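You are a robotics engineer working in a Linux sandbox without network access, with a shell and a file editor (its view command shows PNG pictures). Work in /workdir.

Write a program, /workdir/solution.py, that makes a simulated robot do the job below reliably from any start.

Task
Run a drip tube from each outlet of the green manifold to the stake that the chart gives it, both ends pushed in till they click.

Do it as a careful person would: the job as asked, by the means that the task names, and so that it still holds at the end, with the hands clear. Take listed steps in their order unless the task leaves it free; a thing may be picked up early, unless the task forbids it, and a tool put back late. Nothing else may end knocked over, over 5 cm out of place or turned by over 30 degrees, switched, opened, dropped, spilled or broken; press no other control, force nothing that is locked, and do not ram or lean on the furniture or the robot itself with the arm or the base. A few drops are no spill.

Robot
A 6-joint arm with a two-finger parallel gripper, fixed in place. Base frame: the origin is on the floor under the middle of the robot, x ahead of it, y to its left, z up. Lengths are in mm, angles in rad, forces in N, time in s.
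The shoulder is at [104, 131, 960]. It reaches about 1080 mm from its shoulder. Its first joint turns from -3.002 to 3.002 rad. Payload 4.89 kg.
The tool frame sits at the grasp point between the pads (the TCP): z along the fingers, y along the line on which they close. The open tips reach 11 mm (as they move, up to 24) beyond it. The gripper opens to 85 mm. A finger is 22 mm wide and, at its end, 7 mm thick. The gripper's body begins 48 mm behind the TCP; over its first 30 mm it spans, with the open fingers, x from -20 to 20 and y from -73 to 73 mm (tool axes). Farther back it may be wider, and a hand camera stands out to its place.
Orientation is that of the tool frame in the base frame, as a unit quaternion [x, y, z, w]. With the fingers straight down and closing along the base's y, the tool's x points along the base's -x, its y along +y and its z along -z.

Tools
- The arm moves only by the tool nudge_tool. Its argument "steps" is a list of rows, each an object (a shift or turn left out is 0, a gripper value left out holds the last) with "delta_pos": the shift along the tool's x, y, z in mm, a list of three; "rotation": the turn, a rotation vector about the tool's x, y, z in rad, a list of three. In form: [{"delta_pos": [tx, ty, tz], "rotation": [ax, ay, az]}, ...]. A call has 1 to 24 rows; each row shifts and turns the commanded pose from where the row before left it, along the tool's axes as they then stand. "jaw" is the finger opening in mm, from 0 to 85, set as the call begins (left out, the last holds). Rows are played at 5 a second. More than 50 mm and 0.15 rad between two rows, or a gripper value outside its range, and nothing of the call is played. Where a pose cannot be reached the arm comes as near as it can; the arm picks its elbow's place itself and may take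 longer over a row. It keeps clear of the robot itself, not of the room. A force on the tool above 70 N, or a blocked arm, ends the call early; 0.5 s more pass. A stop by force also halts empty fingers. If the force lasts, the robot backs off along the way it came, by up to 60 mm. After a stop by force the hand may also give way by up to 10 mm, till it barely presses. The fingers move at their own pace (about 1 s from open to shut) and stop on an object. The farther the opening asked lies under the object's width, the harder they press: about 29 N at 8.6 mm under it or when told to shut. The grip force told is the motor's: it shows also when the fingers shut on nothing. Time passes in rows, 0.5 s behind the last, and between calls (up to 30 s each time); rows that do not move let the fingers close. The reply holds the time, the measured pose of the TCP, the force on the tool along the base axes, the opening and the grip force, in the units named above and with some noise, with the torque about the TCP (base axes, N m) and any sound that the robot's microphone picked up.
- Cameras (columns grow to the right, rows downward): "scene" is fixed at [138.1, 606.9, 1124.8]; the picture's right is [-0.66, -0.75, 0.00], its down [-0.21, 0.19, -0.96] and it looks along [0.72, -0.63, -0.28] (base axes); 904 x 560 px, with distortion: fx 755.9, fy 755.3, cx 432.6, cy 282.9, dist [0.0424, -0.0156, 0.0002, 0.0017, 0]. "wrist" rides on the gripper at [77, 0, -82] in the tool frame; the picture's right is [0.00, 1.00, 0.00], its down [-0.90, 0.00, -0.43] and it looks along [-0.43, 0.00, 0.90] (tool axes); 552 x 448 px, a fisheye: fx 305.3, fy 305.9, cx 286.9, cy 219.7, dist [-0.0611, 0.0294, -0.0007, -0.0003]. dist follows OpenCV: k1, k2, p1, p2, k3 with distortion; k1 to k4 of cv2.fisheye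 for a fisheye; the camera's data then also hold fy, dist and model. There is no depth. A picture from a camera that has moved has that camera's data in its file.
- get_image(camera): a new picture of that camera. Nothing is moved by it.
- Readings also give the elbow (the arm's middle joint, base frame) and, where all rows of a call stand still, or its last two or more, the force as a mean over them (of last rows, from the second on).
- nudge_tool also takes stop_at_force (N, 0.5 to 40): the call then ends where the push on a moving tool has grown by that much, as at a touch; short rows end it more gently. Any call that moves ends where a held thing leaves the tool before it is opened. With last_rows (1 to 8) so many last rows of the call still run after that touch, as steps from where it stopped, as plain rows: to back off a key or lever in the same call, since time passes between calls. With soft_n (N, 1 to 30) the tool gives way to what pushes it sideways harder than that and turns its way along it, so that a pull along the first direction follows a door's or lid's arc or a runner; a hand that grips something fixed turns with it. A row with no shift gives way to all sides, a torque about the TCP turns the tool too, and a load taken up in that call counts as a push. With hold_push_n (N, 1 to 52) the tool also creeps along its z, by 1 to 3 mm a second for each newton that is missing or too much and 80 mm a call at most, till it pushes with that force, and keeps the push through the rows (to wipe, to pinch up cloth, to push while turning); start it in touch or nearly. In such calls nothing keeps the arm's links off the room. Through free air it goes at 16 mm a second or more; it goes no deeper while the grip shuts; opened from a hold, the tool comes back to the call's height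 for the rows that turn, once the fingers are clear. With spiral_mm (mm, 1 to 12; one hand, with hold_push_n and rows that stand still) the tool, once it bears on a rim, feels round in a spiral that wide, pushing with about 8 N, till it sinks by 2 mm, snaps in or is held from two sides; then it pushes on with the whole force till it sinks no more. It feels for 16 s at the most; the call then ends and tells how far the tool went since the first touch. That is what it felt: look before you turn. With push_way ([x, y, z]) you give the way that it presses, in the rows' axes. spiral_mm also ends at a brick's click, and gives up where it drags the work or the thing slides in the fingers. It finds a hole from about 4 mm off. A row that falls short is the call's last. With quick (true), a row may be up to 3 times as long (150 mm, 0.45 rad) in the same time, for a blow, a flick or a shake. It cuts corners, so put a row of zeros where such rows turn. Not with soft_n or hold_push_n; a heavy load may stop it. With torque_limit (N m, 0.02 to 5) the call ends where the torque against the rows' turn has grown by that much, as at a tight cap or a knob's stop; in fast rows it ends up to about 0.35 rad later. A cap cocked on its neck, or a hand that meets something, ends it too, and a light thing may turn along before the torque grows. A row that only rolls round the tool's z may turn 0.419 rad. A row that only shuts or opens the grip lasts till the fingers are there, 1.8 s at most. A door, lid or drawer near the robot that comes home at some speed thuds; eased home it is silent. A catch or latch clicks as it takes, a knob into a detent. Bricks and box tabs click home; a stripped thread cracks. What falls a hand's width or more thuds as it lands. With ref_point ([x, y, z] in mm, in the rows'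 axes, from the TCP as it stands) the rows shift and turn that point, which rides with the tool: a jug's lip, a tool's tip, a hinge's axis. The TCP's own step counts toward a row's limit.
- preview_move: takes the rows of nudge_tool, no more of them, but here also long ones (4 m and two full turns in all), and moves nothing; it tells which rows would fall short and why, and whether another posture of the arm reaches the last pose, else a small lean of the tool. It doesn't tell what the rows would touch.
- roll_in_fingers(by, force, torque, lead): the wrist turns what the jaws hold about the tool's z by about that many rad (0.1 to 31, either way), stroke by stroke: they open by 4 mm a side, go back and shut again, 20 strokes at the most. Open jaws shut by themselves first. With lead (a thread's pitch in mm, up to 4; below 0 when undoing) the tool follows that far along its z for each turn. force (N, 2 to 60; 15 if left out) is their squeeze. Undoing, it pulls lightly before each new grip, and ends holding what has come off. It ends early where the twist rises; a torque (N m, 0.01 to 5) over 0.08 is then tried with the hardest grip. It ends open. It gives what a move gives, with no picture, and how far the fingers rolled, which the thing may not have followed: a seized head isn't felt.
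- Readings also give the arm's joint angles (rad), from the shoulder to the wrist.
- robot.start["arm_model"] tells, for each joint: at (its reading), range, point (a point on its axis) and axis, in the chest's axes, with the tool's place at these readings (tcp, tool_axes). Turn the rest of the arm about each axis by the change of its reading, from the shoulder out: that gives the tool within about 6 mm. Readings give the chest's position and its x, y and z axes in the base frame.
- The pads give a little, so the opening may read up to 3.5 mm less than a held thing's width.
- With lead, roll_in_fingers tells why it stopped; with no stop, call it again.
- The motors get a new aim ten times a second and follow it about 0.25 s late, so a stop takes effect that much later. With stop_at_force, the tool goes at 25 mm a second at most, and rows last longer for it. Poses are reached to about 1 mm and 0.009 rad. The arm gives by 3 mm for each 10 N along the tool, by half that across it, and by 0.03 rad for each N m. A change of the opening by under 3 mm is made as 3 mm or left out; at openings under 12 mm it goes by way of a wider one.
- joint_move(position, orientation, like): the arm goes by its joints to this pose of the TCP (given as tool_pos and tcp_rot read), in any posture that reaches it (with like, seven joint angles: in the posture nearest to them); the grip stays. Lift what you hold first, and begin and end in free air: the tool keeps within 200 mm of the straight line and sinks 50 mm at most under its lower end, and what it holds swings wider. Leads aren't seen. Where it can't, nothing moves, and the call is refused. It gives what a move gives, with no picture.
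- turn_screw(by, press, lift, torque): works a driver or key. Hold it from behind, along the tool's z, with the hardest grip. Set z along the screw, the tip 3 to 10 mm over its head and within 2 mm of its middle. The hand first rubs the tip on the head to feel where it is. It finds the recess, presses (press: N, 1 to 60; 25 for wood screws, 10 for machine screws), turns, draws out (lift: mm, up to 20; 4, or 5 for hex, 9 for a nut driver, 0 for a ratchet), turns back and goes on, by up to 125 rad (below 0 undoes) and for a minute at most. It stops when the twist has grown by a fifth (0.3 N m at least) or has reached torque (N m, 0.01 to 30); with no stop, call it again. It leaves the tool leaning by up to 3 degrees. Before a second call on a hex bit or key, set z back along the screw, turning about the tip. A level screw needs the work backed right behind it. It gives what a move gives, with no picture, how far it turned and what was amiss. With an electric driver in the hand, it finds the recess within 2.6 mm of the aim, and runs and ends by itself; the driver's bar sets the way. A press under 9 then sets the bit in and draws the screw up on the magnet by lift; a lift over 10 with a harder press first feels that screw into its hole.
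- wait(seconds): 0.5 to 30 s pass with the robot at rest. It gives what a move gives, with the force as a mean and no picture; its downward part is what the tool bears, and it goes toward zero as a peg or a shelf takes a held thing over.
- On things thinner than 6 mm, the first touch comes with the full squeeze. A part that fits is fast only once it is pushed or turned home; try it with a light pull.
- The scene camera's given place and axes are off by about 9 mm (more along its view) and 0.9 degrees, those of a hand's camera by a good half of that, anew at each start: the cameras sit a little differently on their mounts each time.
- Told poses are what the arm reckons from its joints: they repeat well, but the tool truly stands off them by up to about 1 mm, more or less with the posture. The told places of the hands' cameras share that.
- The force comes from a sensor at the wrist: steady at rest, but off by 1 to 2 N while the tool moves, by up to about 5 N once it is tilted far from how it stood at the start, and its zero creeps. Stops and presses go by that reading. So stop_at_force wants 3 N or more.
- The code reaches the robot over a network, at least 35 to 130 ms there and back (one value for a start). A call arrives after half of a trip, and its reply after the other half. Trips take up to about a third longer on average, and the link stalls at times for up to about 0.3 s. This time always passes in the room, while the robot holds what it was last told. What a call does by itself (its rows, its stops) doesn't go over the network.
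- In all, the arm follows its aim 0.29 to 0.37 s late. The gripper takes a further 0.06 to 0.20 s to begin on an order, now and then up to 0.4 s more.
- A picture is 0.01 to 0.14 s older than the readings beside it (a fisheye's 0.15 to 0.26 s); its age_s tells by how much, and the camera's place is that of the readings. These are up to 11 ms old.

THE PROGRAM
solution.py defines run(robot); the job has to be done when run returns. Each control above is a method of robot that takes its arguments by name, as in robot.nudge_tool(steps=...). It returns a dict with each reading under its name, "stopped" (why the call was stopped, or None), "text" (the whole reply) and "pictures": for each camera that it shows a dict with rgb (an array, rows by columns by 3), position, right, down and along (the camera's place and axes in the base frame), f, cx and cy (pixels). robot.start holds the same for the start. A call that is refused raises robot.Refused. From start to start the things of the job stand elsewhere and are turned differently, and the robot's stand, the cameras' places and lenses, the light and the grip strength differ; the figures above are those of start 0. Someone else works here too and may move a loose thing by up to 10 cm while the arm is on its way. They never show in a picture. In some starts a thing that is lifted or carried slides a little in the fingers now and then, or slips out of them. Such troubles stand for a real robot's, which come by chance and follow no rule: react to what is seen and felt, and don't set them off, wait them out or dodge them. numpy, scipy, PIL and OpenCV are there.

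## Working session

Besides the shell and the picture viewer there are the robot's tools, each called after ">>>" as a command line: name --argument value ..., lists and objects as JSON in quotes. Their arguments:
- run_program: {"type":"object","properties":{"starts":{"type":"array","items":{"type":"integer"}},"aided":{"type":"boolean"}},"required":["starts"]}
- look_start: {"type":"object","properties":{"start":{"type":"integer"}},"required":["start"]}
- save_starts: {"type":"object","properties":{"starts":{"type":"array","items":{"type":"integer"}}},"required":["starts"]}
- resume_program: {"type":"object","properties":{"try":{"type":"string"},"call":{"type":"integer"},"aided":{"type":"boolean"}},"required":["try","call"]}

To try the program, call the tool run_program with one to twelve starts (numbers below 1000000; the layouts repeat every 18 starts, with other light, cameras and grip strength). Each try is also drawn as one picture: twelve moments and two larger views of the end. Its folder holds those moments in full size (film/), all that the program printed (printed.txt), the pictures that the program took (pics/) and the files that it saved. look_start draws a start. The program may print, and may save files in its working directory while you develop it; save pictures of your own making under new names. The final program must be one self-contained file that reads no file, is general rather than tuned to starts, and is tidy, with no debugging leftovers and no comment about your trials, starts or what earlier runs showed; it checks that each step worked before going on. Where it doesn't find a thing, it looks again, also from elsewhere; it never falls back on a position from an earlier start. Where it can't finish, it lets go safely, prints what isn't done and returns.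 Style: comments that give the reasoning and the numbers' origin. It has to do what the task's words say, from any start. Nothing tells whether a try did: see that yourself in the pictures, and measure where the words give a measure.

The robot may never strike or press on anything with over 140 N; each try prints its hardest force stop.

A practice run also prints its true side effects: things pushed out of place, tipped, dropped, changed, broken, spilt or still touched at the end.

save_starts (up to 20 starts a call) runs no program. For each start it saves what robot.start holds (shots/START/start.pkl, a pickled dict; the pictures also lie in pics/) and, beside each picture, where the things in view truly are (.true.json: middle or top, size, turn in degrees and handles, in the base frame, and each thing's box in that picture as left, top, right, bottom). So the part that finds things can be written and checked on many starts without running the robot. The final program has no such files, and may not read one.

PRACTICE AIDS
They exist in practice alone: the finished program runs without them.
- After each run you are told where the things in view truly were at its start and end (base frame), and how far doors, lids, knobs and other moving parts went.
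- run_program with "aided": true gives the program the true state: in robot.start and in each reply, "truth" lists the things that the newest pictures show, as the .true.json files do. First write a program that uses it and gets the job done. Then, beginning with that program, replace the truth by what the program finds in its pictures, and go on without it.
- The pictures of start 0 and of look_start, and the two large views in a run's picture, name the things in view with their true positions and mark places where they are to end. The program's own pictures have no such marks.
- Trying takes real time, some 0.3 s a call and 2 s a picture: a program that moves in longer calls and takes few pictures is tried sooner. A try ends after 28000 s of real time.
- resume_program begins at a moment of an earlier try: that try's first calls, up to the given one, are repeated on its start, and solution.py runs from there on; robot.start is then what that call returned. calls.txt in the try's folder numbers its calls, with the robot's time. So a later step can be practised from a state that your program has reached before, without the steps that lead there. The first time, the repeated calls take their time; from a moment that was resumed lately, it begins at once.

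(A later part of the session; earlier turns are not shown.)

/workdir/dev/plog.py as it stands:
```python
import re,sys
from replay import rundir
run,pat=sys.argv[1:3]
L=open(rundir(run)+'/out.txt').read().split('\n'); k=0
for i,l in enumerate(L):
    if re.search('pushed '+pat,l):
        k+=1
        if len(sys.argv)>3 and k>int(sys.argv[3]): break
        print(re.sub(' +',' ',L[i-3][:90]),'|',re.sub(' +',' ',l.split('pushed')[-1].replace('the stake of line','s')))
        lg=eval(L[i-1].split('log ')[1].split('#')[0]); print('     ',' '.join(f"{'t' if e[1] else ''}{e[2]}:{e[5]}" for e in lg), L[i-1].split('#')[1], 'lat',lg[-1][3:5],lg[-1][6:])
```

```bash
cd /workdir/dev && for r in 39_50 39_20 39_24; do echo == $r; python3 plog.py $r 'the stake' 2>&1 | cut -c1-700 | head -24; done
```

```text
== 39_50
[c105 p36 246s] planter [-0.1+0.1j -0.1+0.2j -0.4-0.2j] -0.1 |  s 4 14.3 slid 1.25 [14.08 -2.53 -0.1 ] [0.17 0.01 0.64]
      0.2:0.3 1.2:0.9 2.4:0.2 3.1:1.6 3.4:3.2 t3.7:2.7 t3.9:4.4 t3.9:3.9 t4.1:4.4 t4.9:5.3 t4.9:5.2 t5.2:8.1 t5.2:4.8 t6.0:4.9 t6.3:4.9 t6.8:9.3 t7.0:4.9 t7.6:5.9 t8.2:8.6 t8.6:7.8 t9.1:7.5 9.5:9.5 10.8:7.7 11.6:8.0 t14.3:0.2  -20 20 lat (-3.4, -0.3) (0.0, 0.6)
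[c228 p57 596s] planter [8.2-3.3j 4.2-3.4j] 3.2 |  s 1 9.5 slid -0.25 [ 9.69 -0.59 -0.23] [ 0.49 -0.06 0.12]
      0.1:-0.2 1.0:0.0 1.8:0.4 2.3:1.1 2.9:2.6 t4.4:0.2 t4.9:-0.3 t5.3:-0.4 t5.7:0.6 t6.6:0.7 t7.2:0.5 t8.1:0.4 t8.5:0.1 t9.5:0.6  -20 20 lat (0.3, -0.4) (-0.3, 0.1)
[c286 p69 744s] planter [-0.4-1.2j -3. -1.3j 1.9-1.2j] 1.9 |  s 4 14.0 slid 0.0 [15.2 0.21 -1.1 ] [-0.34 -0.18 0.23]
      0.0:-0.7 0.9:-0.2 1.8:-0.0 2.6:1.2 3.6:1.5 4.4:1.0 5.2:0.1 t6.5:-0.5 t7.0:-0.7 t8.0:-0.9 t8.4:-0.1 t9.0:-0.2 9.6:1.3 11.0:1.4 11.8:1.5 t12.3:-0.2 t13.4:0.0 t14.0:-0.3  -20 20 lat (1.0, -0.6) (-0.2, 0.2)
[c356 p81 951s] planter [-1.8-0.4j -4. -0.6j 0.1-0.2j] 1.6 |  s 4 14.5 slid -1.0 [16.02 -1.13 -1.51] [-0.07 0.07 0.73]
      0.7:0.2 1.6:0.5 2.2:1.2 3.2:1.6 4.1:0.2 5.1:0.2 t5.3:0.2 t6.1:-0.2 t6.9:-0.0 t7.7:-0.3 t8.2:0.1 t8.9:0.1 9.6:1.7 10.5:1.2 11.8:2.1 t12.6:-0.3 t13.4:0.6 t13.7:0.3 t14.5:-0.1  -20 20 lat (-1.0, -1.3) (0.1, 0.7)
[c432 p93 1189s] planter [-0.7-1.3j -3.2-1.7j 1.6-0.8j] 1.9 |  s 4 14.5 slid -1.0 [15.56 -1.34 -1.9 ] [-0.03 0.19 1.03]
      0.7:0.4 0.7:0.4 2.5:1.9 2.5:1.8 4.4:0.8 4.3:0.0 5.2:1.8 t5.8:0.8 t6.8:-0.0 t7.3:-0.2 t7.9:-0.2 t8.8:-0.2 t9.7:-0.1 10.3:1.6 11.1:1.4 12.5:0.8 t13.3:-0.1 t13.9:0.3 t14.5:0.2  -20 20 lat (0.1, -2.5) (0.6, 0.9)
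[c504 p105 1402s] planter [-1.4-1.5j -3.6-2.j 0.8-0.8j] 1.8 |  s 4 14.4 slid -1.25 [14.92 -0.66 -1.22] [-0.35 -0.06 0. ]
      0.1:0.3 1.0:0.5 2.3:0.9 3.3:0.4 4.3:0.8 4.2:0.3 5.3:0.5 t6.3:-0.1 t7.2:-0.3 t7.8:0.3 t8.4:0.4 t8.7:0.2 t9.5:0.8 10.0:2.0 11.2:1.8 12.6:2.4 t13.0:0.1 t14.4:-0.4  -20 20 lat (-0.6, -1.5) (0.1, 0.0)
[c624 p134 1721s] planter [-1.6-1.2j -4.4-2.j 1.1-0.5j] 2.3 |  s 4 14.3 slid 0.0 [15.63 0.51 0.48] [ 0.23 -0.31 -0.05]
      0.3:0.1 1.1:0.0 1.8:0.1 2.9:0.8 3.8:1.2 4.8:0.1 t5.5:-0.1 t6.3:0.1 t7.0:0.4 t7.6:-0.0 t8.3:0.6 t8.8:0.5 t9.8:0.0 9.9:0.4 11.8:0.6 t11.7:-0.6 t12.9:0.4 t13.7:0.1 t14.3:0.2  -20 18 lat (0.5, 0.6) (-0.3, -0.1)
[c727 p154 2025s] planter [-0.6-1.2j -4. -2.j 2.9-0.2j] 2.8 |  s 4 14.5 slid -0.75 [15.88 -0.86 -0.18] [-0.04 0.35 -0.28]
      -0.3:-0.0 0.8:0.2 1.6:0.0 2.5:0.7 3.2:1.7 4.1:2.2 4.7:1.9 t6.4:-0.3 t7.2:-0.2 t7.6:-0.5 t8.6:-0.3 t9.6:-0.3 9.6:-0.4 10.3:1.6 11.8:1.5 t12.1:-0.1 t12.1:-0.5 t13.2:0.3 t14.5:0.0  -20 12 lat (0.0, 0.0) (0.4, -0.2)
[c844 p182 2362s] planter [-1.3-1.5j -2.8-1.9j 0.1-0.9j] 1.2 |  s 4 15.2 slid 0.0 [16.8 -0.1 -0.07] [ 0.03 -0.35 -0.12]
      0.3:1.2 0.3:1.2 1.3:0.7 2.3:0.1 3.1:1.8 3.9:2.0 5.7:2.1 t6.3:0.2 t7.1:0.0 t7.8:0.6 t8.0:-0.1 t9.1:0.5 9.1:0.5 10.6:2.2 11.2:1.8 12.1:2.2 t12.5:0.1 t13.9:0.1 t13.6:0.5 t15.2:0.1  -20 16 lat (0.4, -0.2) (-0.3, -0.1)
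== 39_20
[c148 p45 373s] planter [ 0.1+0.4j 0.1+0.9j -0.1-0.3j] -0.1 |  s 4 snap 13.1 slid -0.25 [13.06 0.42 -0.42] [ 0.92 -0.18 0.57]
      -0.3:1.0 0.6:1.1 1.8:1.1 2.8:1.8 3.5:2.0 4.2:2.0 5.6:1.7 t6.3:0.3 t6.9:0.4 t7.7:-0.1 t8.2:0.7 t8.9:0.1 8.9:4.4 9.0:7.0 10.6:6.0 11.3:6.0 12.5:5.9 13.1:6.5  -20 20 lat (0.1, -0.3) (-1.4, 0.0)
[c250 p66 623s] planter [ 0. -0.4j -0.2-0.3j] 0.2 |  s 1 14.2 slid 0.25 [16. -0.89 1.67] [ 0.3 -0.32 2.77]
      -0.1:0.8 0.8:0.9 1.9:1.2 2.5:2.7 t3.3:0.5 t3.8:0.5 t4.6:0.2 t5.3:0.8 t5.9:0.1 t6.3:0.4 t6.7:2.2 t7.1:2.9 t7.9:5.8 7.9:8.7 7.9:8.7 8.9:10.1 10.5:10.6 11.1:10.3 12.1:10.5 t13.4:5.9 t14.2:3.5  -20 20 lat (1.3, -0.2) (-0.1, 2.2)
[c367 p87 945s] planter [4.5+0.9j] 0.0 |  s 2 15.2 slid 0.25 [15.02 0.03 -0.34] [ 0.51 -2.9 1.26]
      -0.1:0.4 0.9:0.4 1.5:1.3 1.9:1.8 3.0:4.1 t3.8:-0.3 t4.5:0.5 t5.0:-1.0 t5.9:-0.7 t6.3:-0.0 t6.7:3.4 t7.1:3.3 7.1:7.4 7.7:7.6 8.2:8.1 11.6:2.2 t12.1:0.8 t11.8:-0.0 t15.2:-0.0  -20 20 lat (1.3, 0.1) (-1.3, 2.9)
[c512 p116 1330s] planter [ 0.1-0.4j 0.1-0.2j -0. -0.j ] -0.0 |  s 3 16.8 slid 1.5 [15.48 2.3 0.57] [ 2.94 -2.25 1.38]
      -0.2:0.5 1.0:0.8 2.0:0.4 2.5:0.5 3.0:2.3 3.2:2.6 t4.7:0.9 t5.6:0.1 t6.3:0.6 t6.7:0.4 t8.0:0.6 t8.0:0.8 t8.8:0.6 8.8:3.8 9.2:6.1 10.4:6.4 11.4:6.4 12.5:6.5 t13.3:4.5 t16.8:2.6  -20 20 lat (2.9, 0.1) (-2.1, 3.1)
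[c627 p137 1638s] planter [4.6+3.1j 2. +3.2j] -2.1 |  s 5 8.7 slid 0.5 [ 8.86 -0.58 -0.23] [ 3.12 0.97 -1.36]
      0.7:0.6 1.5:0.9 1.5:0.9 2.8:0.7 3.3:2.8 t4.1:0.4 t4.5:0.0 t5.3:1.0 t6.5:0.4 t6.9:-0.5 t7.4:-0.6 t7.9:0.5 t8.1:2.9 t8.7:3.2  -20 20 lat (0.3, -0.4) (1.0, -1.3)
[c730 p158 1889s] planter [0.1-0.3j] 0.0 |  s 6 15.6 slid 0.25 [15.92 -0.4 -0.96] [0.05 0.11 0.07]
      0.8:0.1 0.8:0.2 2.0:0.4 2.8:0.6 3.3:1.9 4.1:3.7 t4.8:0.5 t5.3:0.1 t6.0:-0.3 t6.5:-0.4 t6.9:-0.1 t7.8:0.1 t8.9:0.6 9.6:2.1 10.2:2.2 11.4:1.1 12.6:1.6 t12.7:-0.3 t12.8:-0.2 t15.6:0.1  -20 20 lat (0.2, -0.5) (-0.1, 0.3)
[c804 p170 2104s] planter [-4.1-0.j] 0.0 |  s 6 14.6 slid 1.25 [14.91 -0.87 -1.44] [-0.28 0.27 0.39]
      -0.1:-0.2 1.0:-0.4 1.9:-0.3 2.7:-0.1 2.7:0.1 4.2:0.9 5.0:1.1 t6.4:-0.5 t6.7:-0.3 t7.7:0.1 t7.9:-0.2 t8.7:-0.2 t9.1:0.8 9.9:1.5 11.3:1.7 12.1:0.7 t12.2:0.5 t14.6:-0.4  -20 20 lat (-0.6, -1.2) (0.4, 0.5)
[c871 p182 2285s] planter [-4.3-0.8j] 0.0 |  s 6 15.2 slid 0.0 [14.79 -1.08 -0.18] [-0.06 0.34 0.82]
      -0.0:0.6 0.8:0.3 1.8:0.3 2.9:1.4 3.5:1.9 4.1:2.1 5.1:1.1 t6.2:-0.0 t6.5:1.0 t7.0:0.4 t8.0:0.1 t8.3:-0.1 t8.9:1.0 9.9:2.1 10.4:2.0 12.0:1.3 t12.0:0.0 t15.2:0.0  -20 16 lat (0.3, -0.2) (-0.1, 0.7)
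[c938 p194 2461s] planter [-3.7-0.3j] 0.0 |  s 6 14.3 slid 0.5 [15.68 0.5 -1.04] [ 0.09 -0.81 0.17]
      0.4:0.6 1.4:0.8 2.2:1.1 3.0:2.2 3.5:1.9 4.5:1.4 t4.8:0.6 t6.0:0.4 t6.1:0.3 t7.4:0.6 t7.8:0.6 t8.5:0.2 t9.5:1.5 10.6:0.7 11.1:1.7 11.8:1.5 t12.2:0.8 t12.9:0.5 t14.3:-0.2  -20 14 lat (0.4, -0.7) (-0.7, 0.2)
[c1011 p206 2661s] planter [-3.9-0.7j] 0.0 |  s 6 14.7 slid 0.0 [15.86 1.34 -1.5 ] [ 0.13 -1.48 0.93]
      -0.4:-0.2 0.8:-0.3 1.6:-0.0 2.8:-0.2 3.4:0.4 3.8:1.6 4.9:1.5 t5.8:0.4 t6.4:-0.3 t7.4:-0.1 t8.3:-0.2 t9.0:-0.7 9.8:1.0 10.6:1.4 11.3:1.3 12.9:1.1 t12.7:-0.6 t12.9:-0.7 t14.7:0.5  -20 14 lat (1.9, -1.3) (-1.3, 1.4)
[c1082 p218 2854s] planter [-3.8-0.9j] 0.0 |  s 6 14.7 slid 0.5 [14.81 -2.81 -0.04] [0.62 0.04 2.22]
      -0.0:-0.2 0.9:0.0 1.9:-0.1 3.0:-0.1 3.0:-0.2 4.4:1.1 4.8:2.5 t6.0:-0.0 t6.8:0.8 t7.2:0.4 t8.3:-0.3 t8.7:-0.6 t9.5:0.1 9.5:2.7 10.3:4.3 11.2:6.4 11.4:6.3 12.2:7.6 t13.5:2.3 t13.8:2.8 t14.7:8.6  -20 14 lat (-1.0, -0.6) (-1.3, 0.0)
== 39_24
[c173 p53 459s] planter [0.3+0.5j 0.1+0.5j 0.1+0.1j] -0.0 |  s 4 15.6 slid -0.75 [15.77 -3.81 -0.4 ] [0.92 4.05 1.06]
      0.0:0.0 1.1:-0.2 1.8:0.3 2.5:0.6 2.6:2.7 t4.3:1.4 t4.7:3.2 t5.4:-0.7 t6.0:-0.3 t6.8:1.8 t7.2:1.6 t7.5:4.2 7.5:4.1 7.4:7.2 8.8:8.5 9.8:8.2 11.0:8.2 11.6:8.4 t13.3:5.5 t13.6:1.2 t15.6:4.5  -20 20 lat (-2.6, -0.8) (5.6, 2.6)
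[c297 p74 814s] planter [4.3-2.8j 2. -3.j ] 1.9 |  s 1 7.2 slid 0.5 [ 7.33 -0.65 0.51] [-0.23 0.77 0.11]
      0.6:-0.1 1.3:0.2 1.3:0.2 3.1:0.9 3.6:2.5 4.3:3.3 t4.8:0.1 t5.3:-0.2 t5.9:-0.3 t6.4:1.5 t6.8:0.7 t7.2:3.4  -20 20 lat (-0.0, -0.2) (0.1, -3.1)
[c393 p95 1055s] planter [-0.5-0.4j] 0.0 |  s 2 15.6 slid 0.0 [15.31 -0.18 -0.56] [ 0.34 -0.15 -0.45]
      0.1:0.7 1.2:0.7 2.2:1.0 2.2:1.1 2.8:3.9 t3.5:0.3 t4.0:2.4 t4.6:3.8 t5.1:3.2 t6.2:1.6 t6.7:2.9 t6.9:3.3 t7.5:4.4 t8.1:4.5 t8.6:4.4 t11.1:-1.0 11.1:-0.9 12.2:1.8 t12.5:-0.1 t12.7:-0.1 t15.6:0.6  -20 20 lat (-0.1, 0.0) (-0.2, -0.4)
[c542 p124 1472s] planter [ 0. -0.j -0.1+0.1j -0.2+0.4j] -0.1 |  s 3 14.3 slid 0.5 [16.37 3.43 -0.16] [ 3.41 -1.75 0.48]
      0.0:0.2 1.3:0.4 2.0:1.2 2.0:1.8 2.4:3.4 t4.3:0.6 t4.7:1.6 t5.3:0.6 t5.9:3.0 t6.6:0.1 t7.0:3.7 7.0:6.3 7.1:6.7 8.0:6.1 9.7:5.8 10.5:5.3 11.0:6.7 12.3:6.9 t13.9:4.2 t14.3:0.6  -20 20 lat (3.0, 0.1) (-0.3, 2.5)
[c654 p145 1772s] planter [4.6+3.4j 1.9+3.4j] -2.1 |  s 5 7.1 slid -2.25 [ 6.39 0.22 -0.75] [0.38 0.11 0.35]
      0.8:0.4 1.5:0.6 1.9:2.6 t3.0:0.0 t3.6:-0.0 t4.3:-0.1 t4.7:1.4 t5.3:-0.1 t5.8:0.1 t6.6:3.3 t7.1:4.0  -20 20 lat (-0.4, -0.5) (-1.0, -0.7)
[c927 p215 2435s] planter [0.1-0.6j] 0.0 |  s 6 14.3 slid -0.5 [16.12 -0.89 -0.81] [ 0.32 -0.03 0.34]
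      0.7:0.1 1.5:0.0 1.9:-0.2 2.1:2.5 2.2:5.6 t3.7:-0.1 t4.1:-0.3 t5.1:-0.4 t6.3:-0.5 t6.7:0.1 t7.4:-0.3 t8.4:0.1 t8.2:-0.0 t9.7:-0.1 9.7:-0.1 11.1:1.5 11.6:1.5 t12.4:-0.3 t12.5:-0.6 t13.2:0.0 t14.3:-0.1  -20 14 lat (-1.5, 0.3) (-0.5, 0.3)
[c1008 p227 2677s] planter [-4.2+0.7j] 0.0 |  s 6 15.5 slid -0.25 [15.96 -1.4 -0.34] [-0.28 -0.48 0.4 ]
      0.9:0.3 1.6:0.4 2.1:0.5 2.8:1.1 4.0:1.5 4.7:1.2 t6.2:0.3 t6.6:0.4 t7.6:0.2 t8.2:0.0 t8.4:-0.2 t9.6:1.3 9.6:1.2 10.9:2.1 11.5:1.9 13.1:1.8 t12.9:0.5 t13.6:-0.1 t15.5:0.1  -20 14 lat (-1.6, -0.6) (-0.5, 0.9)
[c1080 p239 2880s] planter [-4.2+0.1j] 0.0 |  s 6 14.5 slid 1.5 [15.23 -0.74 0.19] [ 0.4 0.26 -0.28]
      0.6:0.6 1.7:0.6 2.3:2.0 3.5:2.2 3.9:2.0 4.9:2.2 t5.5:0.2 t6.2:0.1 t7.2:0.6 t7.7:0.5 t8.0:0.1 t8.7:0.4 t10.1:0.5 10.5:1.6 11.2:1.8 12.7:2.6 t13.0:0.2 t13.6:0.2 t14.5:0.5  -20 14 lat (-0.8, 0.7) (0.3, -0.3)
```

```bash
cd /workdir/dev && ls -lt | head -70; for f in exp*.py; do echo "== $f"; grep -m3 -E '^\s*(#|""")' $f | cut -c1-160; done; ls ../runs | tr '\n' ' '
```

```text
total 256
-rw-r--r-- 1 agent agent 1172 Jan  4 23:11 brief.py
-rw-r--r-- 1 agent agent  622 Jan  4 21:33 t_count.py
-rw-r--r-- 1 agent agent  942 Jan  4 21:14 t_heads.py
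drwxr-xr-x 2 agent agent 4096 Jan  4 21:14 src_038
-rw-r--r-- 1 agent agent  653 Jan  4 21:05 t_sqlog.py
-rw-r--r-- 1 agent agent 1187 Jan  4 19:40 benches.py
drwxr-xr-x 2 agent agent 4096 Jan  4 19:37 src_035
-rw-r--r-- 1 agent agent 2229 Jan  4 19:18 exp_rock.py
-rw-r--r-- 1 agent agent 2129 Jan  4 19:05 exp_fric.py
-rw-r--r-- 1 agent agent  550 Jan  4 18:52 plog.py
-rw-r--r-- 1 agent agent  981 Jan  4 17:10 t_edge.py
-rw-r--r-- 1 agent agent 1693 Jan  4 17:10 t_draw.py
-rw-r--r-- 1 agent agent 1323 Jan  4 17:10 t_fake.py
drwxr-xr-x 2 agent agent 4096 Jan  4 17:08 src_034
-rw-r--r-- 1 agent agent  562 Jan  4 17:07 mm.py
-rw-r--r-- 1 agent agent  757 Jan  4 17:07 t_collar2.py
-rw-r--r-- 1 agent agent 1385 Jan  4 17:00 t_collar.py
-rw-r--r-- 1 agent agent  528 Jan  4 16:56 t_pairpic.py
-rw-r--r-- 1 agent agent  917 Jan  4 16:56 t_land.py
-rw-r--r-- 1 agent agent  860 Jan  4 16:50 calls.py
-rw-r--r-- 1 agent agent  243 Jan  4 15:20 t_prof.py
-rw-r--r-- 1 agent agent 1283 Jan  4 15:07 t_crowd.py
-rw-r--r-- 1 agent agent 2063 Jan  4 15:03 snap.py
-rw-r--r-- 1 agent agent  435 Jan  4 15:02 t_pair.py
drwxr-xr-x 2 agent agent 4096 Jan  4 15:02 src_033
-rw-r--r-- 1 agent agent 1928 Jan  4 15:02 t_edf.py
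-rw-r--r-- 1 agent agent  675 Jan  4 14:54 moved.py
-rw-r--r-- 1 agent agent  779 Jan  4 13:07 t_sq.py
-rw-r--r-- 1 agent agent 4246 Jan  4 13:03 _exp.py
-rw-r--r-- 1 agent agent 1177 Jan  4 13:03 exp_sq3.py
-rw-r--r-- 1 agent agent  532 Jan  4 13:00 crop.py
-rw-r--r-- 1 agent agent  706 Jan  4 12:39 exp_sq2.py
drwxr-xr-x 2 agent agent 4096 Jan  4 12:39 src_017
-rw-r--r-- 1 agent agent 1356 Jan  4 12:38 t_hem.py
-rw-r--r-- 1 agent agent 1173 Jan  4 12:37 t_head.py
-rw-r--r-- 1 agent agent  266 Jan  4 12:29 ld.py
-rw-r--r-- 1 agent agent  995 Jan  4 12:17 exp_anchor.py
-rw-r--r-- 1 agent agent 2538 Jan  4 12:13 exp_sq.py
-rw-r--r-- 1 agent agent 1318 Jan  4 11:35 exp_hold.py
-rw-r--r-- 1 agent agent 1009 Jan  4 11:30 exp_slide.py
-rw-r--r-- 1 agent agent  682 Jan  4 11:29 t_shift.py
-rw-r--r-- 1 agent agent 1198 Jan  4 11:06 exp_down.py
-rw-r--r-- 1 agent agent 1518 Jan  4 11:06 state.py
-rw-r--r-- 1 agent agent  794 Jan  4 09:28 t_choose.py
-rw-r--r-- 1 agent agent 2120 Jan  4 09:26 t_map.py
-rw-r--r-- 1 agent agent  504 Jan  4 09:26 t_chart.py
drwxr-xr-x 2 agent agent 4096 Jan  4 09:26 src
-rw-r--r-- 1 agent agent  191 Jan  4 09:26 ed.py
drwxr-xr-x 2 agent agent 4096 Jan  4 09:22 src_old
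-rw-r--r-- 1 agent agent 1792 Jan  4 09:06 exp_probe.py
-rw-r--r-- 1 agent agent 1912 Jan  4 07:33 exp_lay.py
-rw-r--r-- 1 agent agent 1122 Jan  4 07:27 exp_back.py
-rw-r--r-- 1 agent agent 3117 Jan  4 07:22 exp_plug.py
-rw-r--r-- 1 agent agent  877 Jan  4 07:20 data.py
-rw-r--r-- 1 agent agent  827 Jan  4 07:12 mont.py
-rw-r--r-- 1 agent agent 1619 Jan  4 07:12 replay.py
-rw-r--r-- 1 agent agent  554 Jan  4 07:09 build.py
-rw-r--r-- 1 agent agent 1140 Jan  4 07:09 rec.py
-rw-r--r-- 1 agent agent  815 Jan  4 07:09 exp_survey.py
-rw-r--r-- 1 agent agent 3261 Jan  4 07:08 ba1.py
-rw-r--r-- 1 agent agent 1998 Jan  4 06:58 lib0.py
-rw-r--r-- 1 agent agent 2717 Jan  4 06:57 ba0.py
-rw-r--r-- 1 agent agent 1649 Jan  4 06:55 geo.py
== exp_anchor.py
    # fingertip on the head's top
== exp_back.py
== exp_down.py
== exp_fric.py
== exp_hold.py
== exp_lay.py
== exp_plug.py
== exp_probe.py
    # twisting up to the jump, plain after it
== exp_rock.py
== exp_slide.py
== exp_sq.py
    # front pad's lower rear corner beside the collar
== exp_sq2.py
    # emulate a weak grip: never ask for more than 4.3 mm under the width
== exp_sq3.py
== exp_survey.py
002_start0 003_start0 004_start0 005_start0 006_start1 006_start13 006_start5 007_start0 007_start1 007_start2 007_start3 007_start4 007_start5 007_start6 007_start7 007_start8 008_start10 008_start11 008_start12 008_start13 008_start14 008_start15 008_start16 008_start17 008_start4 008_start6 008_start7 008_start9 009_start0 010_start0 010_start4 011_start0 011_start17 011_start2 011_start9 012_start2 013_start2 014_start2 015_start2 016_start2 017_start0 017_start11 017_start17 017_start2 017_start4 017_start7 018_start11 019_start0 019_start11 019_start2 019_start4 020_start11 021_start11 022_start11 023_start11 024_start11 025_start11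 026_start11 027_start4 028_start11 029_start11 030_start11 031_start11 032_start11 033_start0 033_start13 033_start4 033_start5 034_start0 034_start13 034_start21 034_start28 034_start30 034_start35 034_start4 034_start9 035_start19 035_start20 035_start24 035_start25 035_start26 035_start29 035_start32 035_start33 036_start11 036_start19 036_start2 036_start20 037_start19 037_start20 037_start47 037_start50 038_start18 038_start19 038_start20 038_start22 038_start23 038_start24 038_start34 038_start47 039_start18 039_start19 039_start2 039_start20 039_start23 039_start24 039_start47 039_start50 
```

```bash
cd /workdir/dev && cat src/60_eyes.py
```

```text
# ---------------------------------------------------------------------------- looking round

class Surveyor:
    """Takes the hand camera to where it can measure things, and keeps `bench` up to date."""

    def __init__(self, robot, arm):
        self.robot, self.arm = robot, arm
        self.mount = np.zeros(6)
        self.bench = self.clear = None

    def look(self, *way, **options):
        """Go along the way, let the arm settle (pictures are up to 0.26 s old) and take a picture."""
        if way:
            self.arm.move(*way, rest=6, **options)
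        reply = self.robot.get_image(camera="wrist")
        self.arm.heard += reply.get("heard", "")
        return View(reply["pictures"]["wrist"], self.mount)

    def viewpoint(self, target, distance, heading, tilt, roll=0.0, below=0.0):
        """The pose from which the hand camera has the target `below` rad under its axis, where
        the fingers don't hide it."""
        sight = np.array([-np.sin(CAMERA_LEAN - below), 0, np.cos(CAMERA_LEAN - below)])
        return self.arm.within_reach(Pose(target, heading, tilt, roll).carrying(CAMERA + distance * sight))

    def rise(self):
        if self.bench and self.arm.aim.position[2] < self.bench.top + TRAVEL_HEIGHT - 5:
            self.arm.move(self.arm.within_reach(self.arm.aim.at_height(self.bench.top + TRAVEL_HEIGHT)), step=30)

    def survey(self):
        """Measure all ports. Returns the lines as (outlet, stake) pairs."""
        pictures = self.measure_outlets(self.find_manifold())
        bench = self.bench
        for side, attempt in zip((1, -1, -1, 1, 1, -1), (0, 0, 1, 1, 2, 2)):
            if len(bench.stakes) < LINES:
                found, views = self.scan_planter(side, attempt)
                bench.stakes += [new for new in found if all(norm(new.position - s.position) > 20 for s in bench.stakes)]
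                pictures += [view.picture for view in views]
        if len(bench.stakes) < LINES:
            raise Trouble("not all stakes were found")
        bench.stakes = self.stakes_by_chart()
        self.mount = adjust(pictures, bench.outlets + bench.stakes, self.mount)
        for number, (outlet, stake) in enumerate(zip(bench.outlets, bench.stakes), 1):
            outlet.name, stake.name = f"outlet {number}", f"the stake of line {number}"
            row = sorted((s.position for s in bench.planter(bench.side(stake))), key=lambda p: bench.local(p)[1])
            stake.heading = heading_of(row[-1] - row[0]) - np.pi / 2
        return list(zip(bench.outlets, bench.stakes))

    def find_manifold(self):
        """The outlets, to a cm or two. The hand pans at its starting height until it sees them."""
        height, shoulder = self.arm.aim.position[2], self.arm.shoulder
        # The scene camera is aimed at the work from about a metre, so the pan begins there.
        scene = self.robot.start["pictures"]["scene"]
        likely = scene["position"] + 1000 * np.array(scene["along"]) - shoulder
        for radius, pan in itertools.product((520, 620, 420), (0, 15, -15, 35, -35, 60, -60)):
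            heading = heading_of(likely) + pan * DEG
            view = self.look(Pose(shoulder + radius * ahead(heading), heading, 22 * DEG).at_height(height))
            row = find_outlet_row(view)
            if row is not None:
                return row
        raise Trouble("the manifold was not found")

    def measure_outlets(self, row):
        """Measure the outlets and, by turning the hand about all axes, the camera's mount."""
        pictures, sightings = [], []
        for distance, turn, tilt, roll in ((300, 0, 25, 0), (240, 40, 15, 0), (230, 0, 20, -25), (210, 0, 38, 0),
                                           (230, 0, 20, 25), (240, -40, 15, 0), (200, 0, 12, 0)):
            heading = heading_of(row[0] - row[-1]) - np.pi / 2
            view = self.look(self.viewpoint(row.mean(0), distance, heading + turn * DEG, tilt * DEG, roll * DEG))
            pictures.append(view.picture)
            seen = find_outlet_row(view)
            if seen is not None:
                sightings.append([(view, pixel) for pixel in view.project(seen)])
                row = np.array([triangulate(s) for s in zip(*sightings)]) if len(sightings) > 1 else seen
        if len(sightings) < 2:
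            raise Trouble("the outlets could not be measured")
        outlets = [Port(place, heading) for place in row]
        for _ in range(2):
            self.mount = adjust(pictures, outlets, self.mount)
        heading = heading_of(outlets[0].position - outlets[-1].position) - np.pi / 2
        self.bench = Bench([Port(outlet.position, heading) for outlet in outlets])
        return pictures

    def scan_planter(self, side, attempt):
        """The free sockets on one side, and the views. Further attempts look from elsewhere."""
        bench = self.bench
        target = bench.place([(0, side * 265, 100), (-50, side * 330, 130), (20, side * 190, 140)][attempt])
        self.rise()
        views = [self.look(self.viewpoint(target, distance, bench.heading + turn * DEG, tilt * DEG), jaw=85)
                 for distance, turn, tilt in ((250, 0, 30), (200, 25, 25), (200, -25, 25), (210, 0, 10))]
        return [stake for stake in find_stakes(views, bench.middle, bench.heading) if bench.side(stake) == side], views

    def stakes_by_chart(self):
        """The stakes in the order of the chart's swatches. Neighbouring paints' tints are 0.35 apart."""
        bench = self.bench
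        for aside, distance in itertools.product((30, 110, -60), (380, 430)):
            target = bench.place([130, aside, 130])
            view = self.look(self.viewpoint(target, distance, bench.heading, 42 * DEG, below=6 * DEG))
            swatches = read_chart(view, bench.middle, bench.heading)
            if swatches is not None:
                gaps = norm(swatches[:, None] - [stake.tint for stake in bench.stakes])
                rows, chosen = linear_sum_assignment(gaps ** 2)
                print("chart", gaps[rows, chosen], [round(bench.local(bench.stakes[k].position)[1]) for k in chosen])  # DEV
                if gaps[rows, chosen].max() < 0.35:
                    return [bench.stakes[k] for k in chosen]
        raise Trouble("the chart could not be read")

    def follow_planter(self, side):
        """Find where a planter stands now, looking from elsewhere if need be. Returns a square view of it."""
        bench, planter = self.bench, self.bench.planter(side)
        self.rise()
        for distance, aside in ((250, 0), (300, 0), (330, 80), (330, -80), (250, 0)):
            middle = np.mean([stake.position for stake in planter], 0)
            view = self.look_down(middle + aside * left(bench.heading), distance, bench.heading, 25 * DEG)
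            places = find_heads(view, planter)
            if places:
                move_planter(planter, places)
                if norm(np.mean(list(places.values()), 0) - middle) < 25:
                    return view
        raise Trouble("a planter was not found again")

    def look_down(self, target, distance, heading, tilt):
        return self.look_at_bench(self.viewpoint(target, distance, heading, tilt, below=15 * DEG), JAW_OPEN)

    def look_at_bench(self, pose, jaw):
        view = self.look(pose, jaw=jaw)
        if self.clear is None:
            self.clear = beside_hand(view, self.arm.pose)
        wood = self.bench.place(grid(range(-290, -40, 10), range(-550, 550, 10), 0))
        return BenchView(view.picture, self.mount, wood, self.clear)

    def sweep(self, depth):
        """Five views along the bench, from three slants by turns so that every tube shows parallax."""
        bench = self.bench
        stations = [(340, 6), (170, -10), (0, 18), (-170, -10), (-340, 6)]
        if bench.local(self.arm.aim.position)[1] < 0:
            stations.reverse()
        self.rise()
        views = [self.look_down(bench.place([depth, aside, 0]), 350, bench.heading, tilt * DEG) for aside, tilt in stations]
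        if bench.edge is None:
            bench.find_edge(views)
        return views

    def inspect(self, connector):
        """Measure a connector from close by, in two views from either side of it."""
        top, heading = self.bench.top, connector.heading + np.pi * self.bench.points_back(connector.heading)
        distance = 255 + max(0, top - connector.position[2])
        views = [self.look_down(connector.position + side * left(heading), distance, heading, 0) for side in (60, -60)]
        fit = fit_connector(views, connector, False)
        print("inspect", self.bench.local(fit.position), round(fit.pitch / DEG, 1), round(fit.match, 2), fit.position - connector.position)  # DEV
        if fit.match < 0.5 or norm(fit.position - connector.position) > 20:
            raise Trouble("the connector is no longer where it was seen")
        if fit.position[2] < top + BODY_RADIUS + 2.2 and abs(fit.pitch) < 5 * DEG:
            fit = fit_connector(views, fit.laid_on(top), True)
        return fit


def move_planter(planter, places):
    """Shift a planter's stakes so that some come to their new places; with two, turn it as well."""
    old, new = (np.array(points)[:, :2] @ [1, 1j] for points in ([s.position for s in places], list(places.values())))
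    turn = np.angle(np.vdot(old - old.mean(), new - new.mean())) if len(places) > 1 else 0.0
    print("planter", np.round(new - old, 1), round(turn / DEG, 1))  # DEV
    for stake in planter:
        moved = new.mean() + (stake.position[:2] @ [1, 1j] - old.mean()) * np.exp(1j * turn)
        stake.position = np.array([moved.real, moved.imag, stake.position[2]])
        stake.heading += turn
```

```bash
cd /workdir/dev && for f in exp_down.py exp_hold.py exp_anchor.py exp_fric.py exp_rock.py; do echo "=== $f"; cat $f; done; cat build.py; cat plog.py
```

```text
=== exp_down.py
def run(robot):
    job=restore(robot); arm,eyes,grasp=job.arm,job.eyes,job.grasp
    port=job.unfinished()[0][1]; F=frame(port.heading)
    others=sorted([s for s in job.bench.planter(1) if s is not port],key=lambda s:norm(s.position-port.position))
    arm.move(rest=4); idle=arm.force
    def shift():
        v=eyes.look(); d=[]
        for s in others:
            p=find_hole(v,s.position,s.heading,12)
            d.append(F@(v.on_plane(p,s.position)-s.position) if p is not None else np.full(3,np.nan))
        print('   planter',d[0][:2],d[1][:2],'->',(2*d[0]-d[1])[0].round(1),'slid',grasp.slid(arm.pose,v))
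    def go(d,z,*rolls):
        arm.move(*(grasp.at_port(port,d,0,z,roll=r*DEG) for r in (*rolls,0)),rest=3)
        p,f=F@(arm.pose.point(grasp.tip)-port.position),F@(idle-arm.force)
        print(d,z,rolls,p.round(1),f.round(1),arm.heard); return p,f
    go(-3,0); shift(); go(2,0); go(3,-.5); shift()
    for z in (-1.5,-2.5,-3.5): go(3.5,z)
    shift(); d=3.5
    for i in range(24):
        p,f=go(d,z)
        if f[0]<4+i*.4: d+=1
        p,f=go(d,z,25,-25)
        if f[2]>-7: z-=.5
        if i%2: shift()
        if 'snap' in arm.heard or d>22 or z<-8: break
    shift()
=== exp_hold.py
def run(robot):
    job=restore(robot); arm,eyes,grasp=job.arm,job.eyes,job.grasp
    port=job.unfinished()[0][1]; F=frame(port.heading); home=port.position.copy()
    off=np.zeros(2)
    def go(d):
        arm.heard=''
        arm.move(grasp.at_port(port,d,*off),rest=3,step=4)
        p,f=F@(arm.pose.point(grasp.tip)-port.position),F@(idle-arm.force)
        if p[0]>1: off[:]-=np.clip(.2*f[1:],-.5,.5)
        print(round(d,1),p.round(1),f.round(1),arm.heard); return p[0],f[0]
    def sight():
        arm.move(grasp.at_port(port,-20),step=8)
        job.sight_socket(port,1); print('HOLE at',F@(port.position-home))
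        v=eyes.look(grasp.at_port(port,-17,0,30),grasp.at_port(port,-15),step=15); print('slid',grasp.slid(arm.pose,v))
    def attempt():
        d=-3; go(d); d=0; f=0
        while True:
            d+=1 if f<10 else 1.5
            p,f=go(d)
            if 'snap' in arm.heard or f>33 or p>14 or (p>7.5 and f<3.8): break
        eyes.look()
        d=p
        for i in range(22):
            d-=1.5; p,f=go(d)
            if p<-1: break
    arm.move(rest=4); idle=arm.force
    attempt(); sight()
    for shove in (5,):
        arm.move(grasp.at_port(port,-5,0,-8)); arm.move(grasp.at_port(port,shove+1,0,-8),step=2); arm.move(grasp.at_port(port,-5,0,-8))
        sight(); attempt(); sight()
=== exp_anchor.py
def run(robot):
    job=restore(robot); arm,eyes,grasp=job.arm,job.eyes,job.grasp
    port=job.unfinished()[0][1]; F=frame(port.heading)
    arm.move(rest=4); idle=arm.force
    def go(d,y=0,z=0):
        arm.move(grasp.at_port(port,d,y,z),rest=3,step=8)
        return (F@(arm.pose.point(grasp.tip)-port.position))[0],(F@(idle-arm.force))[0]
    def probe():
        go(-4,0,-8); L=[]; d=0; p0=None
        while True:
            d+=.8; p,f=go(d,0,-8); L.append(f'{p:.1f}:{f:.1f}')
            if p0 is None and f>1: p0=p
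            if f>22 or d>14 or (p0 is not None and p>p0+2): break
        print(*L); go(-10,0,-8)
    probe()
    # fingertip on the head's top
    go(-10,0,30); go(30,0,30); print(arm.move(grasp.at_port(port,30,0,15),step=1,stop_at_force=4),F@(arm.pose.point(grasp.tip)-port.position)); go(30,0,30)
    go(30,22,30); print(arm.move(grasp.at_port(port,30,22,12),step=1,stop_at_force=4),F@(arm.pose.point(grasp.tip)-port.position)); go(30,22,30); go(-10,0,30)
    probe()
=== exp_fric.py

def _rounds(self):
    arm=self.arm
    for idx in (5,2):
        self.take_stock(); port=self.bench.stakes[idx]; side=-1
        c=min((c for c in self.snapshot.loose if self.is_easy(c,self.grasp_pose(c,10*DEG)) and c.match>.85),key=lambda c:self.bench.local(c.position)[1])
        try:
            self.take(c,port,side); self.sight_socket(port,side)
        except Trouble as t: print(t); self.let_go(); continue
        g=self.grasp; axes=frame(port.heading); aim=np.zeros(3)
        self.eyes.look(g.at_port(port,-17,0,30),g.at_port(port,-15),step=15); idle=arm.force; arm.heard=''
        arm.move(g.at_port(port,-3),step=4); st=dict(f=0,tip=0); out=[]
        rolls=[r for r in np.arange(-20,21,2)*DEG if r==0 or (arm.spare_reach(g.at_port(port,35,roll=r))>3 and self.bench.hand_room(g.at_port(port,8,roll=r))>3)]
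        def go(d,step,tw=False,down=0):
            aim[0]+=d
            arm.move(*(g.at_port(port,*aim,roll=r) for r in ((rolls[0],0,rolls[-1],0) if tw else (0,))),turn_step=.06,step=48 if tw else step,rest=3)
            st['tip']=(arm.pose.point(g.tip)-port.position)@axes[0]; F=axes@(idle-arm.force); st['f']=F[0]
            aim[1:]-=np.clip(.15*(F[1:]+[0,down]),-.7,.7)*(st['tip']>3)
            out.append(f"{'t' if tw else ''}{st['tip']:.1f}:{F[0]:.1f}"+(f"/{F[2]:.0f}" if down else '')+('!' if 'snap' in arm.heard else '')); arm.heard=''
        def show(n): v=self.eyes.look(); print('X',idx,n,' '.join(out),'slid',g.slid(arm.pose,v)); out.clear()
        while st['f']<3.5 and st['tip']<7: go(.8,.25)
        for k in range(26):
            if st['tip']>8.5: break
            go(np.clip(.3*(4.5+.45*k-st['f']),-.5,.7),.25,True)
        show('twist')
        t0=st['tip']
        for k in range(9):
            if st['f']<20: go(1,.25)
        show('slow')
        if idx==2:
            for k in range(3): go(2,48)
            show('fast')
            for k in range(4): go(1,.25)
            show('slow')
            for k in range(7): go(.7,.25,down=7)
            show('down')
        aim[0]-=.3*st['f']; arm.move(g.at_port(port,*aim)); self.grasp=None; self.let_go()
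Job.do_rounds=_rounds
=== exp_rock.py

def _rounds(self):
    arm=self.arm
    for idx in (2,5):
        self.take_stock(); port=self.bench.stakes[idx]; side=-1
        c=min((c for c in self.snapshot.loose if self.is_easy(c,self.grasp_pose(c,10*DEG)) and c.match>.85),key=lambda c:self.bench.local(c.position)[1])
        try:
            self.take(c,port,side); self.sight_socket(port,side)
        except Trouble as t: print(t); self.let_go(); continue
        g=self.grasp; axes=frame(port.heading); aim=np.zeros(3)
        self.eyes.look(g.at_port(port,-17,0,30),g.at_port(port,-15),step=15); idle=arm.force; arm.heard=''
        arm.move(g.at_port(port,-3),step=4); st=dict(f=0,tip=0); out=[]
        rolls=[r for r in np.arange(-20,21,2)*DEG if r==0 or (arm.spare_reach(g.at_port(port,25,roll=r))>3 and self.bench.hand_room(g.at_port(port,8,roll=r))>3)]
        def go(d,step,tw=''):
            aim[0]+=d; P=g.at_port(port,*aim); piv=P.point(g.tip-2.5*g.axis)
            way=[P]
            if tw=='t': way=[g.at_port(port,*aim,roll=r) for r in (rolls[0],0,rolls[-1],0)]
            if tw=='y': way=[P.turned(piv,a*DEG*UP) for a in (7,0,-7,0)*2]
            arm.move(*way,turn_step=.065,step=48 if tw else step,rest=3)
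            st['tip']=(arm.pose.point(g.tip)-port.position)@axes[0]; F=axes@(idle-arm.force); st['f']=F[0]
            aim[1:]-=np.clip(.15*(F[1:]),-.7,.7)*(st['tip']>3)
            out.append(f"{tw}{st['tip']:.1f}:{F[0]:.1f}"+('!' if 'snap' in arm.heard else '')); arm.heard=''
        def show(n): v=self.eyes.look(); print('X',idx,n,' '.join(out),'slid',g.slid(arm.pose,v),arm.reading['grip_force']); out.clear()
        while st['f']<2.5 and st['tip']<5: go(.8,.25)
        for k in range(26):
            if st['tip']>7.5: break
            go(np.clip(.3*(3.5+.5*k-st['f']),-.5,.7),.25,'t' if idx==2 and k<7 else 'y')
        show('first')
        for k in range(10):
            if st['tip']>12.5: break
            go(np.clip(.3*(5+.7*k-st['f']),-.5,.7),.25,'y')
        show('second')
        if idx==5:
            for k in range(9):
                if st['f']<20 and st['tip']<16: go(1,.25)
            show('slow')
        aim[0]-=.3*st['f']; arm.move(g.at_port(port,*aim)); self.grasp=None; self.let_go()
Job.do_rounds=_rounds
import sys,glob,re
def source(extra=None,final=False):
    s=''.join(open(f).read() for f in sorted(glob.glob('/workdir/dev/src/*.py')))
    if final: return ''.join(l for l in s.splitlines(True) if not l.rstrip().endswith('# DEV')).rstrip()+'\n'
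    if extra: s+=open(f'/workdir/dev/{extra}').read()
    return s+open('/workdir/dev/rec.py').read()
if __name__=='__main__':
    a=sys.argv[1] if len(sys.argv)>1 else None
    s=source(final=True) if a=='final' else source(a)
    compile(s,'solution.py','exec'); open('/workdir/solution.py','w').write(s)
import re,sys
from replay import rundir
run,pat=sys.argv[1:3]
L=open(rundir(run)+'/out.txt').read().split('\n'); k=0
for i,l in enumerate(L):
    if re.search('pushed '+pat,l):
        k+=1
        if len(sys.argv)>3 and k>int(sys.argv[3]): break
        print(re.sub(' +',' ',L[i-3][:90]),'|',re.sub(' +',' ',l.split('pushed')[-1].replace('the stake of line','s')))
        lg=eval(L[i-1].split('log ')[1].split('#')[0]); print('     ',' '.join(f"{'t' if e[1] else ''}{e[2]}:{e[5]}" for e in lg), L[i-1].split('#')[1], 'lat',lg[-1][3:5],lg[-1][6:])
```

```bash
cd /workdir/dev && for r in 38_20 38_24; do echo == $r; python3 plog.py $r 'the stake' 2>&1 | cut -c1-400 | head -14; done; ls ../runs/039_start50 ../runs/039_start50/film
```

```text
== 38_20
[c110 p36 252s] planter [ 0. +0.5j 0.2+0.9j -0.1-0.1j] -0.1 |  s 4 9.0 slid -1.0 [ 9.36 -0.66 -1. ] [ 1.19 0.16 -2.32]
      0.1:0.8 0.9:0.7 1.8:0.5 2.9:0.5 3.6:0.8 4.3:1.7 4.9:1.9 t6.5:-0.1 t6.8:0.7 t7.2:0.2 t7.9:-0.0 t8.6:-0.4 t9.0:0.7  -20 20 lat (-0.1, -0.6) (0.4, -0.1)
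[c208 p57 496s] planter [-0.1-0.5j -0.2-0.3j] 0.0 |  s 1 8.8 slid 1.5 [ 8.91 0.54 -0.81] [0.15 0.09 0.09]
      -0.8:0.5 0.3:0.3 1.4:0.1 2.1:1.1 2.9:3.1 t3.9:0.2 t4.6:1.0 t5.5:-0.0 t6.1:0.2 t6.8:-0.2 t7.5:0.7 t8.8:0.8 t8.8:0.3  -20 20 lat (0.1, -0.5) (-1.2, 0.4)
[c308 p78 748s] planter [0.1-0.j] 0.0 |  s 2 8.0 slid 0.5 [ 7.87 0.13 -0.54] [ 0.43 -0.51 -2.35]
      0.3:0.1 0.3:0.1 1.2:0.6 1.7:1.6 2.9:3.8 t3.5:-0.2 t4.6:0.4 t4.9:1.8 t5.8:-0.4 t6.3:-0.4 t6.9:0.4 t7.7:2.9 t8.0:3.1  -20 20 lat (0.5, -0.2) (0.8, -0.8)
[c436 p107 1055s] planter [-0. -0.2j -0.1+0.2j -0.2+0.6j] -0.1 |  s 3 7.8 slid 0.0 [ 6.96 -0.23 -0.84] [ 0.61 0.26 -2.09]
      0.8:0.1 1.7:0.3 2.6:-0.2 2.6:-0.3 3.2:1.8 3.5:2.6 t5.1:0.4 t6.1:-0.1 t6.6:0.3 t7.1:0.0 t7.8:3.0  -20 20 lat (0.1, 0.2) (0.9, -0.4)
[c532 p128 1286s] planter [ 0.1-0.3j -0.1+0.j ] -0.2 |  s 5 8.3 slid -0.75 [ 7.47 -0.86 -1.83] [-0.22 0.45 0.27]
      -0.1:0.1 1.4:0.1 2.1:0.5 2.5:2.3 3.3:0.9 3.7:3.1 t5.1:-0.2 t6.1:-0.1 t6.7:-0.7 t7.3:-0.4 t7.8:0.1 t8.3:3.2  -20 20 lat (-0.3, -1.1) (-0.5, -0.2)
[c631 p149 1518s] planter [0.4-0.6j] 0.0 |  s 6 9.0 slid 0.0 [ 8.95 -0.61 -1.38] [ 0.1 0.03 -0.23]
      0.1:0.3 1.4:0.7 2.4:0.7 3.0:1.0 3.4:2.3 3.7:3.2 t4.9:0.6 t5.9:0.8 t6.8:0.5 t7.2:-0.0 t8.0:0.3 t8.3:0.1 t9.0:0.5  -20 20 lat (-0.2, -1.5) (0.5, -0.3)
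== 38_24
[c109 p36 253s] planter [ 0.1+0.2j 0.1+0.2j -0. -0.1j] -0.0 |  s 4 7.9 slid -0.5 [ 7.49 -0.27 -1.52] [ 0.26 0.19 -2.19]
      0.7:-0.3 0.8:-0.4 1.4:-0.2 2.1:1.9 3.0:2.4 3.3:3.0 t5.0:1.2 t6.0:-1.0 t6.1:-0.2 t6.8:-0.1 t7.3:1.3 t7.9:3.2  -20 20 lat (0.1, -0.9) (-0.1, -1.2)
[c206 p57 499s] planter [-0.3-0.4j -0.3-0.6j] 0.0 |  s 1 7.9 slid -1.5 [ 7.5 -0.17 -0.9 ] [0.29 0.05 0.67]
      0.3:0.3 1.1:0.2 1.6:0.5 2.5:2.3 3.0:4.4 t3.5:0.7 t4.3:1.8 t4.7:1.5 t5.6:0.4 t5.9:0.3 t6.8:3.9 t7.4:0.2 t7.9:3.8  -20 20 lat (0.1, -0.6) (-0.6, 0.1)
[c339 p86 837s] planter [0.+0.1j] 0.0 |  s 2 8.5 slid 0.25 [ 8.01 0.34 -0.27] [ 0.81 -0.06 0.22]
      -0.4:0.3 0.9:-0.0 1.8:0.5 2.9:1.3 3.4:2.5 4.1:2.9 t4.4:0.6 t6.0:0.0 t6.4:-0.4 t6.8:0.3 t7.3:-0.1 t7.7:1.5 t8.5:3.9  -20 20 lat (0.2, -0.2) (-0.5, -0.7)
[c490 p123 1208s] planter [-0.1+0.j -0.3+0.2j -0.2+0.2j] -0.0 |  s 3 7.1 slid -0.5 [ 6.66 0.43 -0.25] [ 0.11 -0.38 0.81]
      -0.3:0.2 0.9:0.2 1.8:0.4 1.8:0.6 2.6:3.1 t4.3:0.2 t4.7:1.6 t5.5:0.5 t5.9:-0.5 t6.5:2.2 t7.1:3.2  -20 20 lat (0.0, -0.3) (-2.1, 0.2)
[c589 p144 1447s] planter [-0.2+0.2j -0.3+0.4j] -0.1 |  s 5 8.3 slid 0.25 [ 8.02 -0.44 -2.09] [0.87 0.87 1.08]
      -0.4:0.3 1.0:-0.3 1.9:0.0 3.0:0.4 3.6:1.0 4.0:2.7 t5.4:-0.8 t5.8:0.3 t6.6:0.5 t7.3:0.3 t7.8:0.3 t8.0:0.4 t8.3:4.1  -20 20 lat (0.1, -1.8) (0.6, 0.9)
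[c769 p183 1898s] planter [-0.-0.1j] 0.0 |  s 6 8.9 slid -0.75 [ 8.48 0.82 -0.42] [ 0.14 -0.59 0.28]
      -0.0:0.3 1.1:0.1 2.4:0.2 2.9:1.7 2.9:2.0 4.1:2.6 t4.7:1.2 t6.2:-0.7 t6.8:-0.6 t7.4:0.1 t8.0:-0.1 t8.4:0.7 t8.9:2.7  -20 12 lat (-0.4, -0.4) (-1.1, 0.1)
../runs/039_start50:
calls.txt
film
film.png
log.pkl
out.txt
pics
printed.txt
solution.py

../runs/039_start50/film:
00_0s.png
01_54s.png
02_158s.png
03_260s.png
04_422s.png
05_642s.png
06_992s.png
07_1226s.png
08_1515s.png
09_1886s.png
10_2597s.png
11_2959s.png
```

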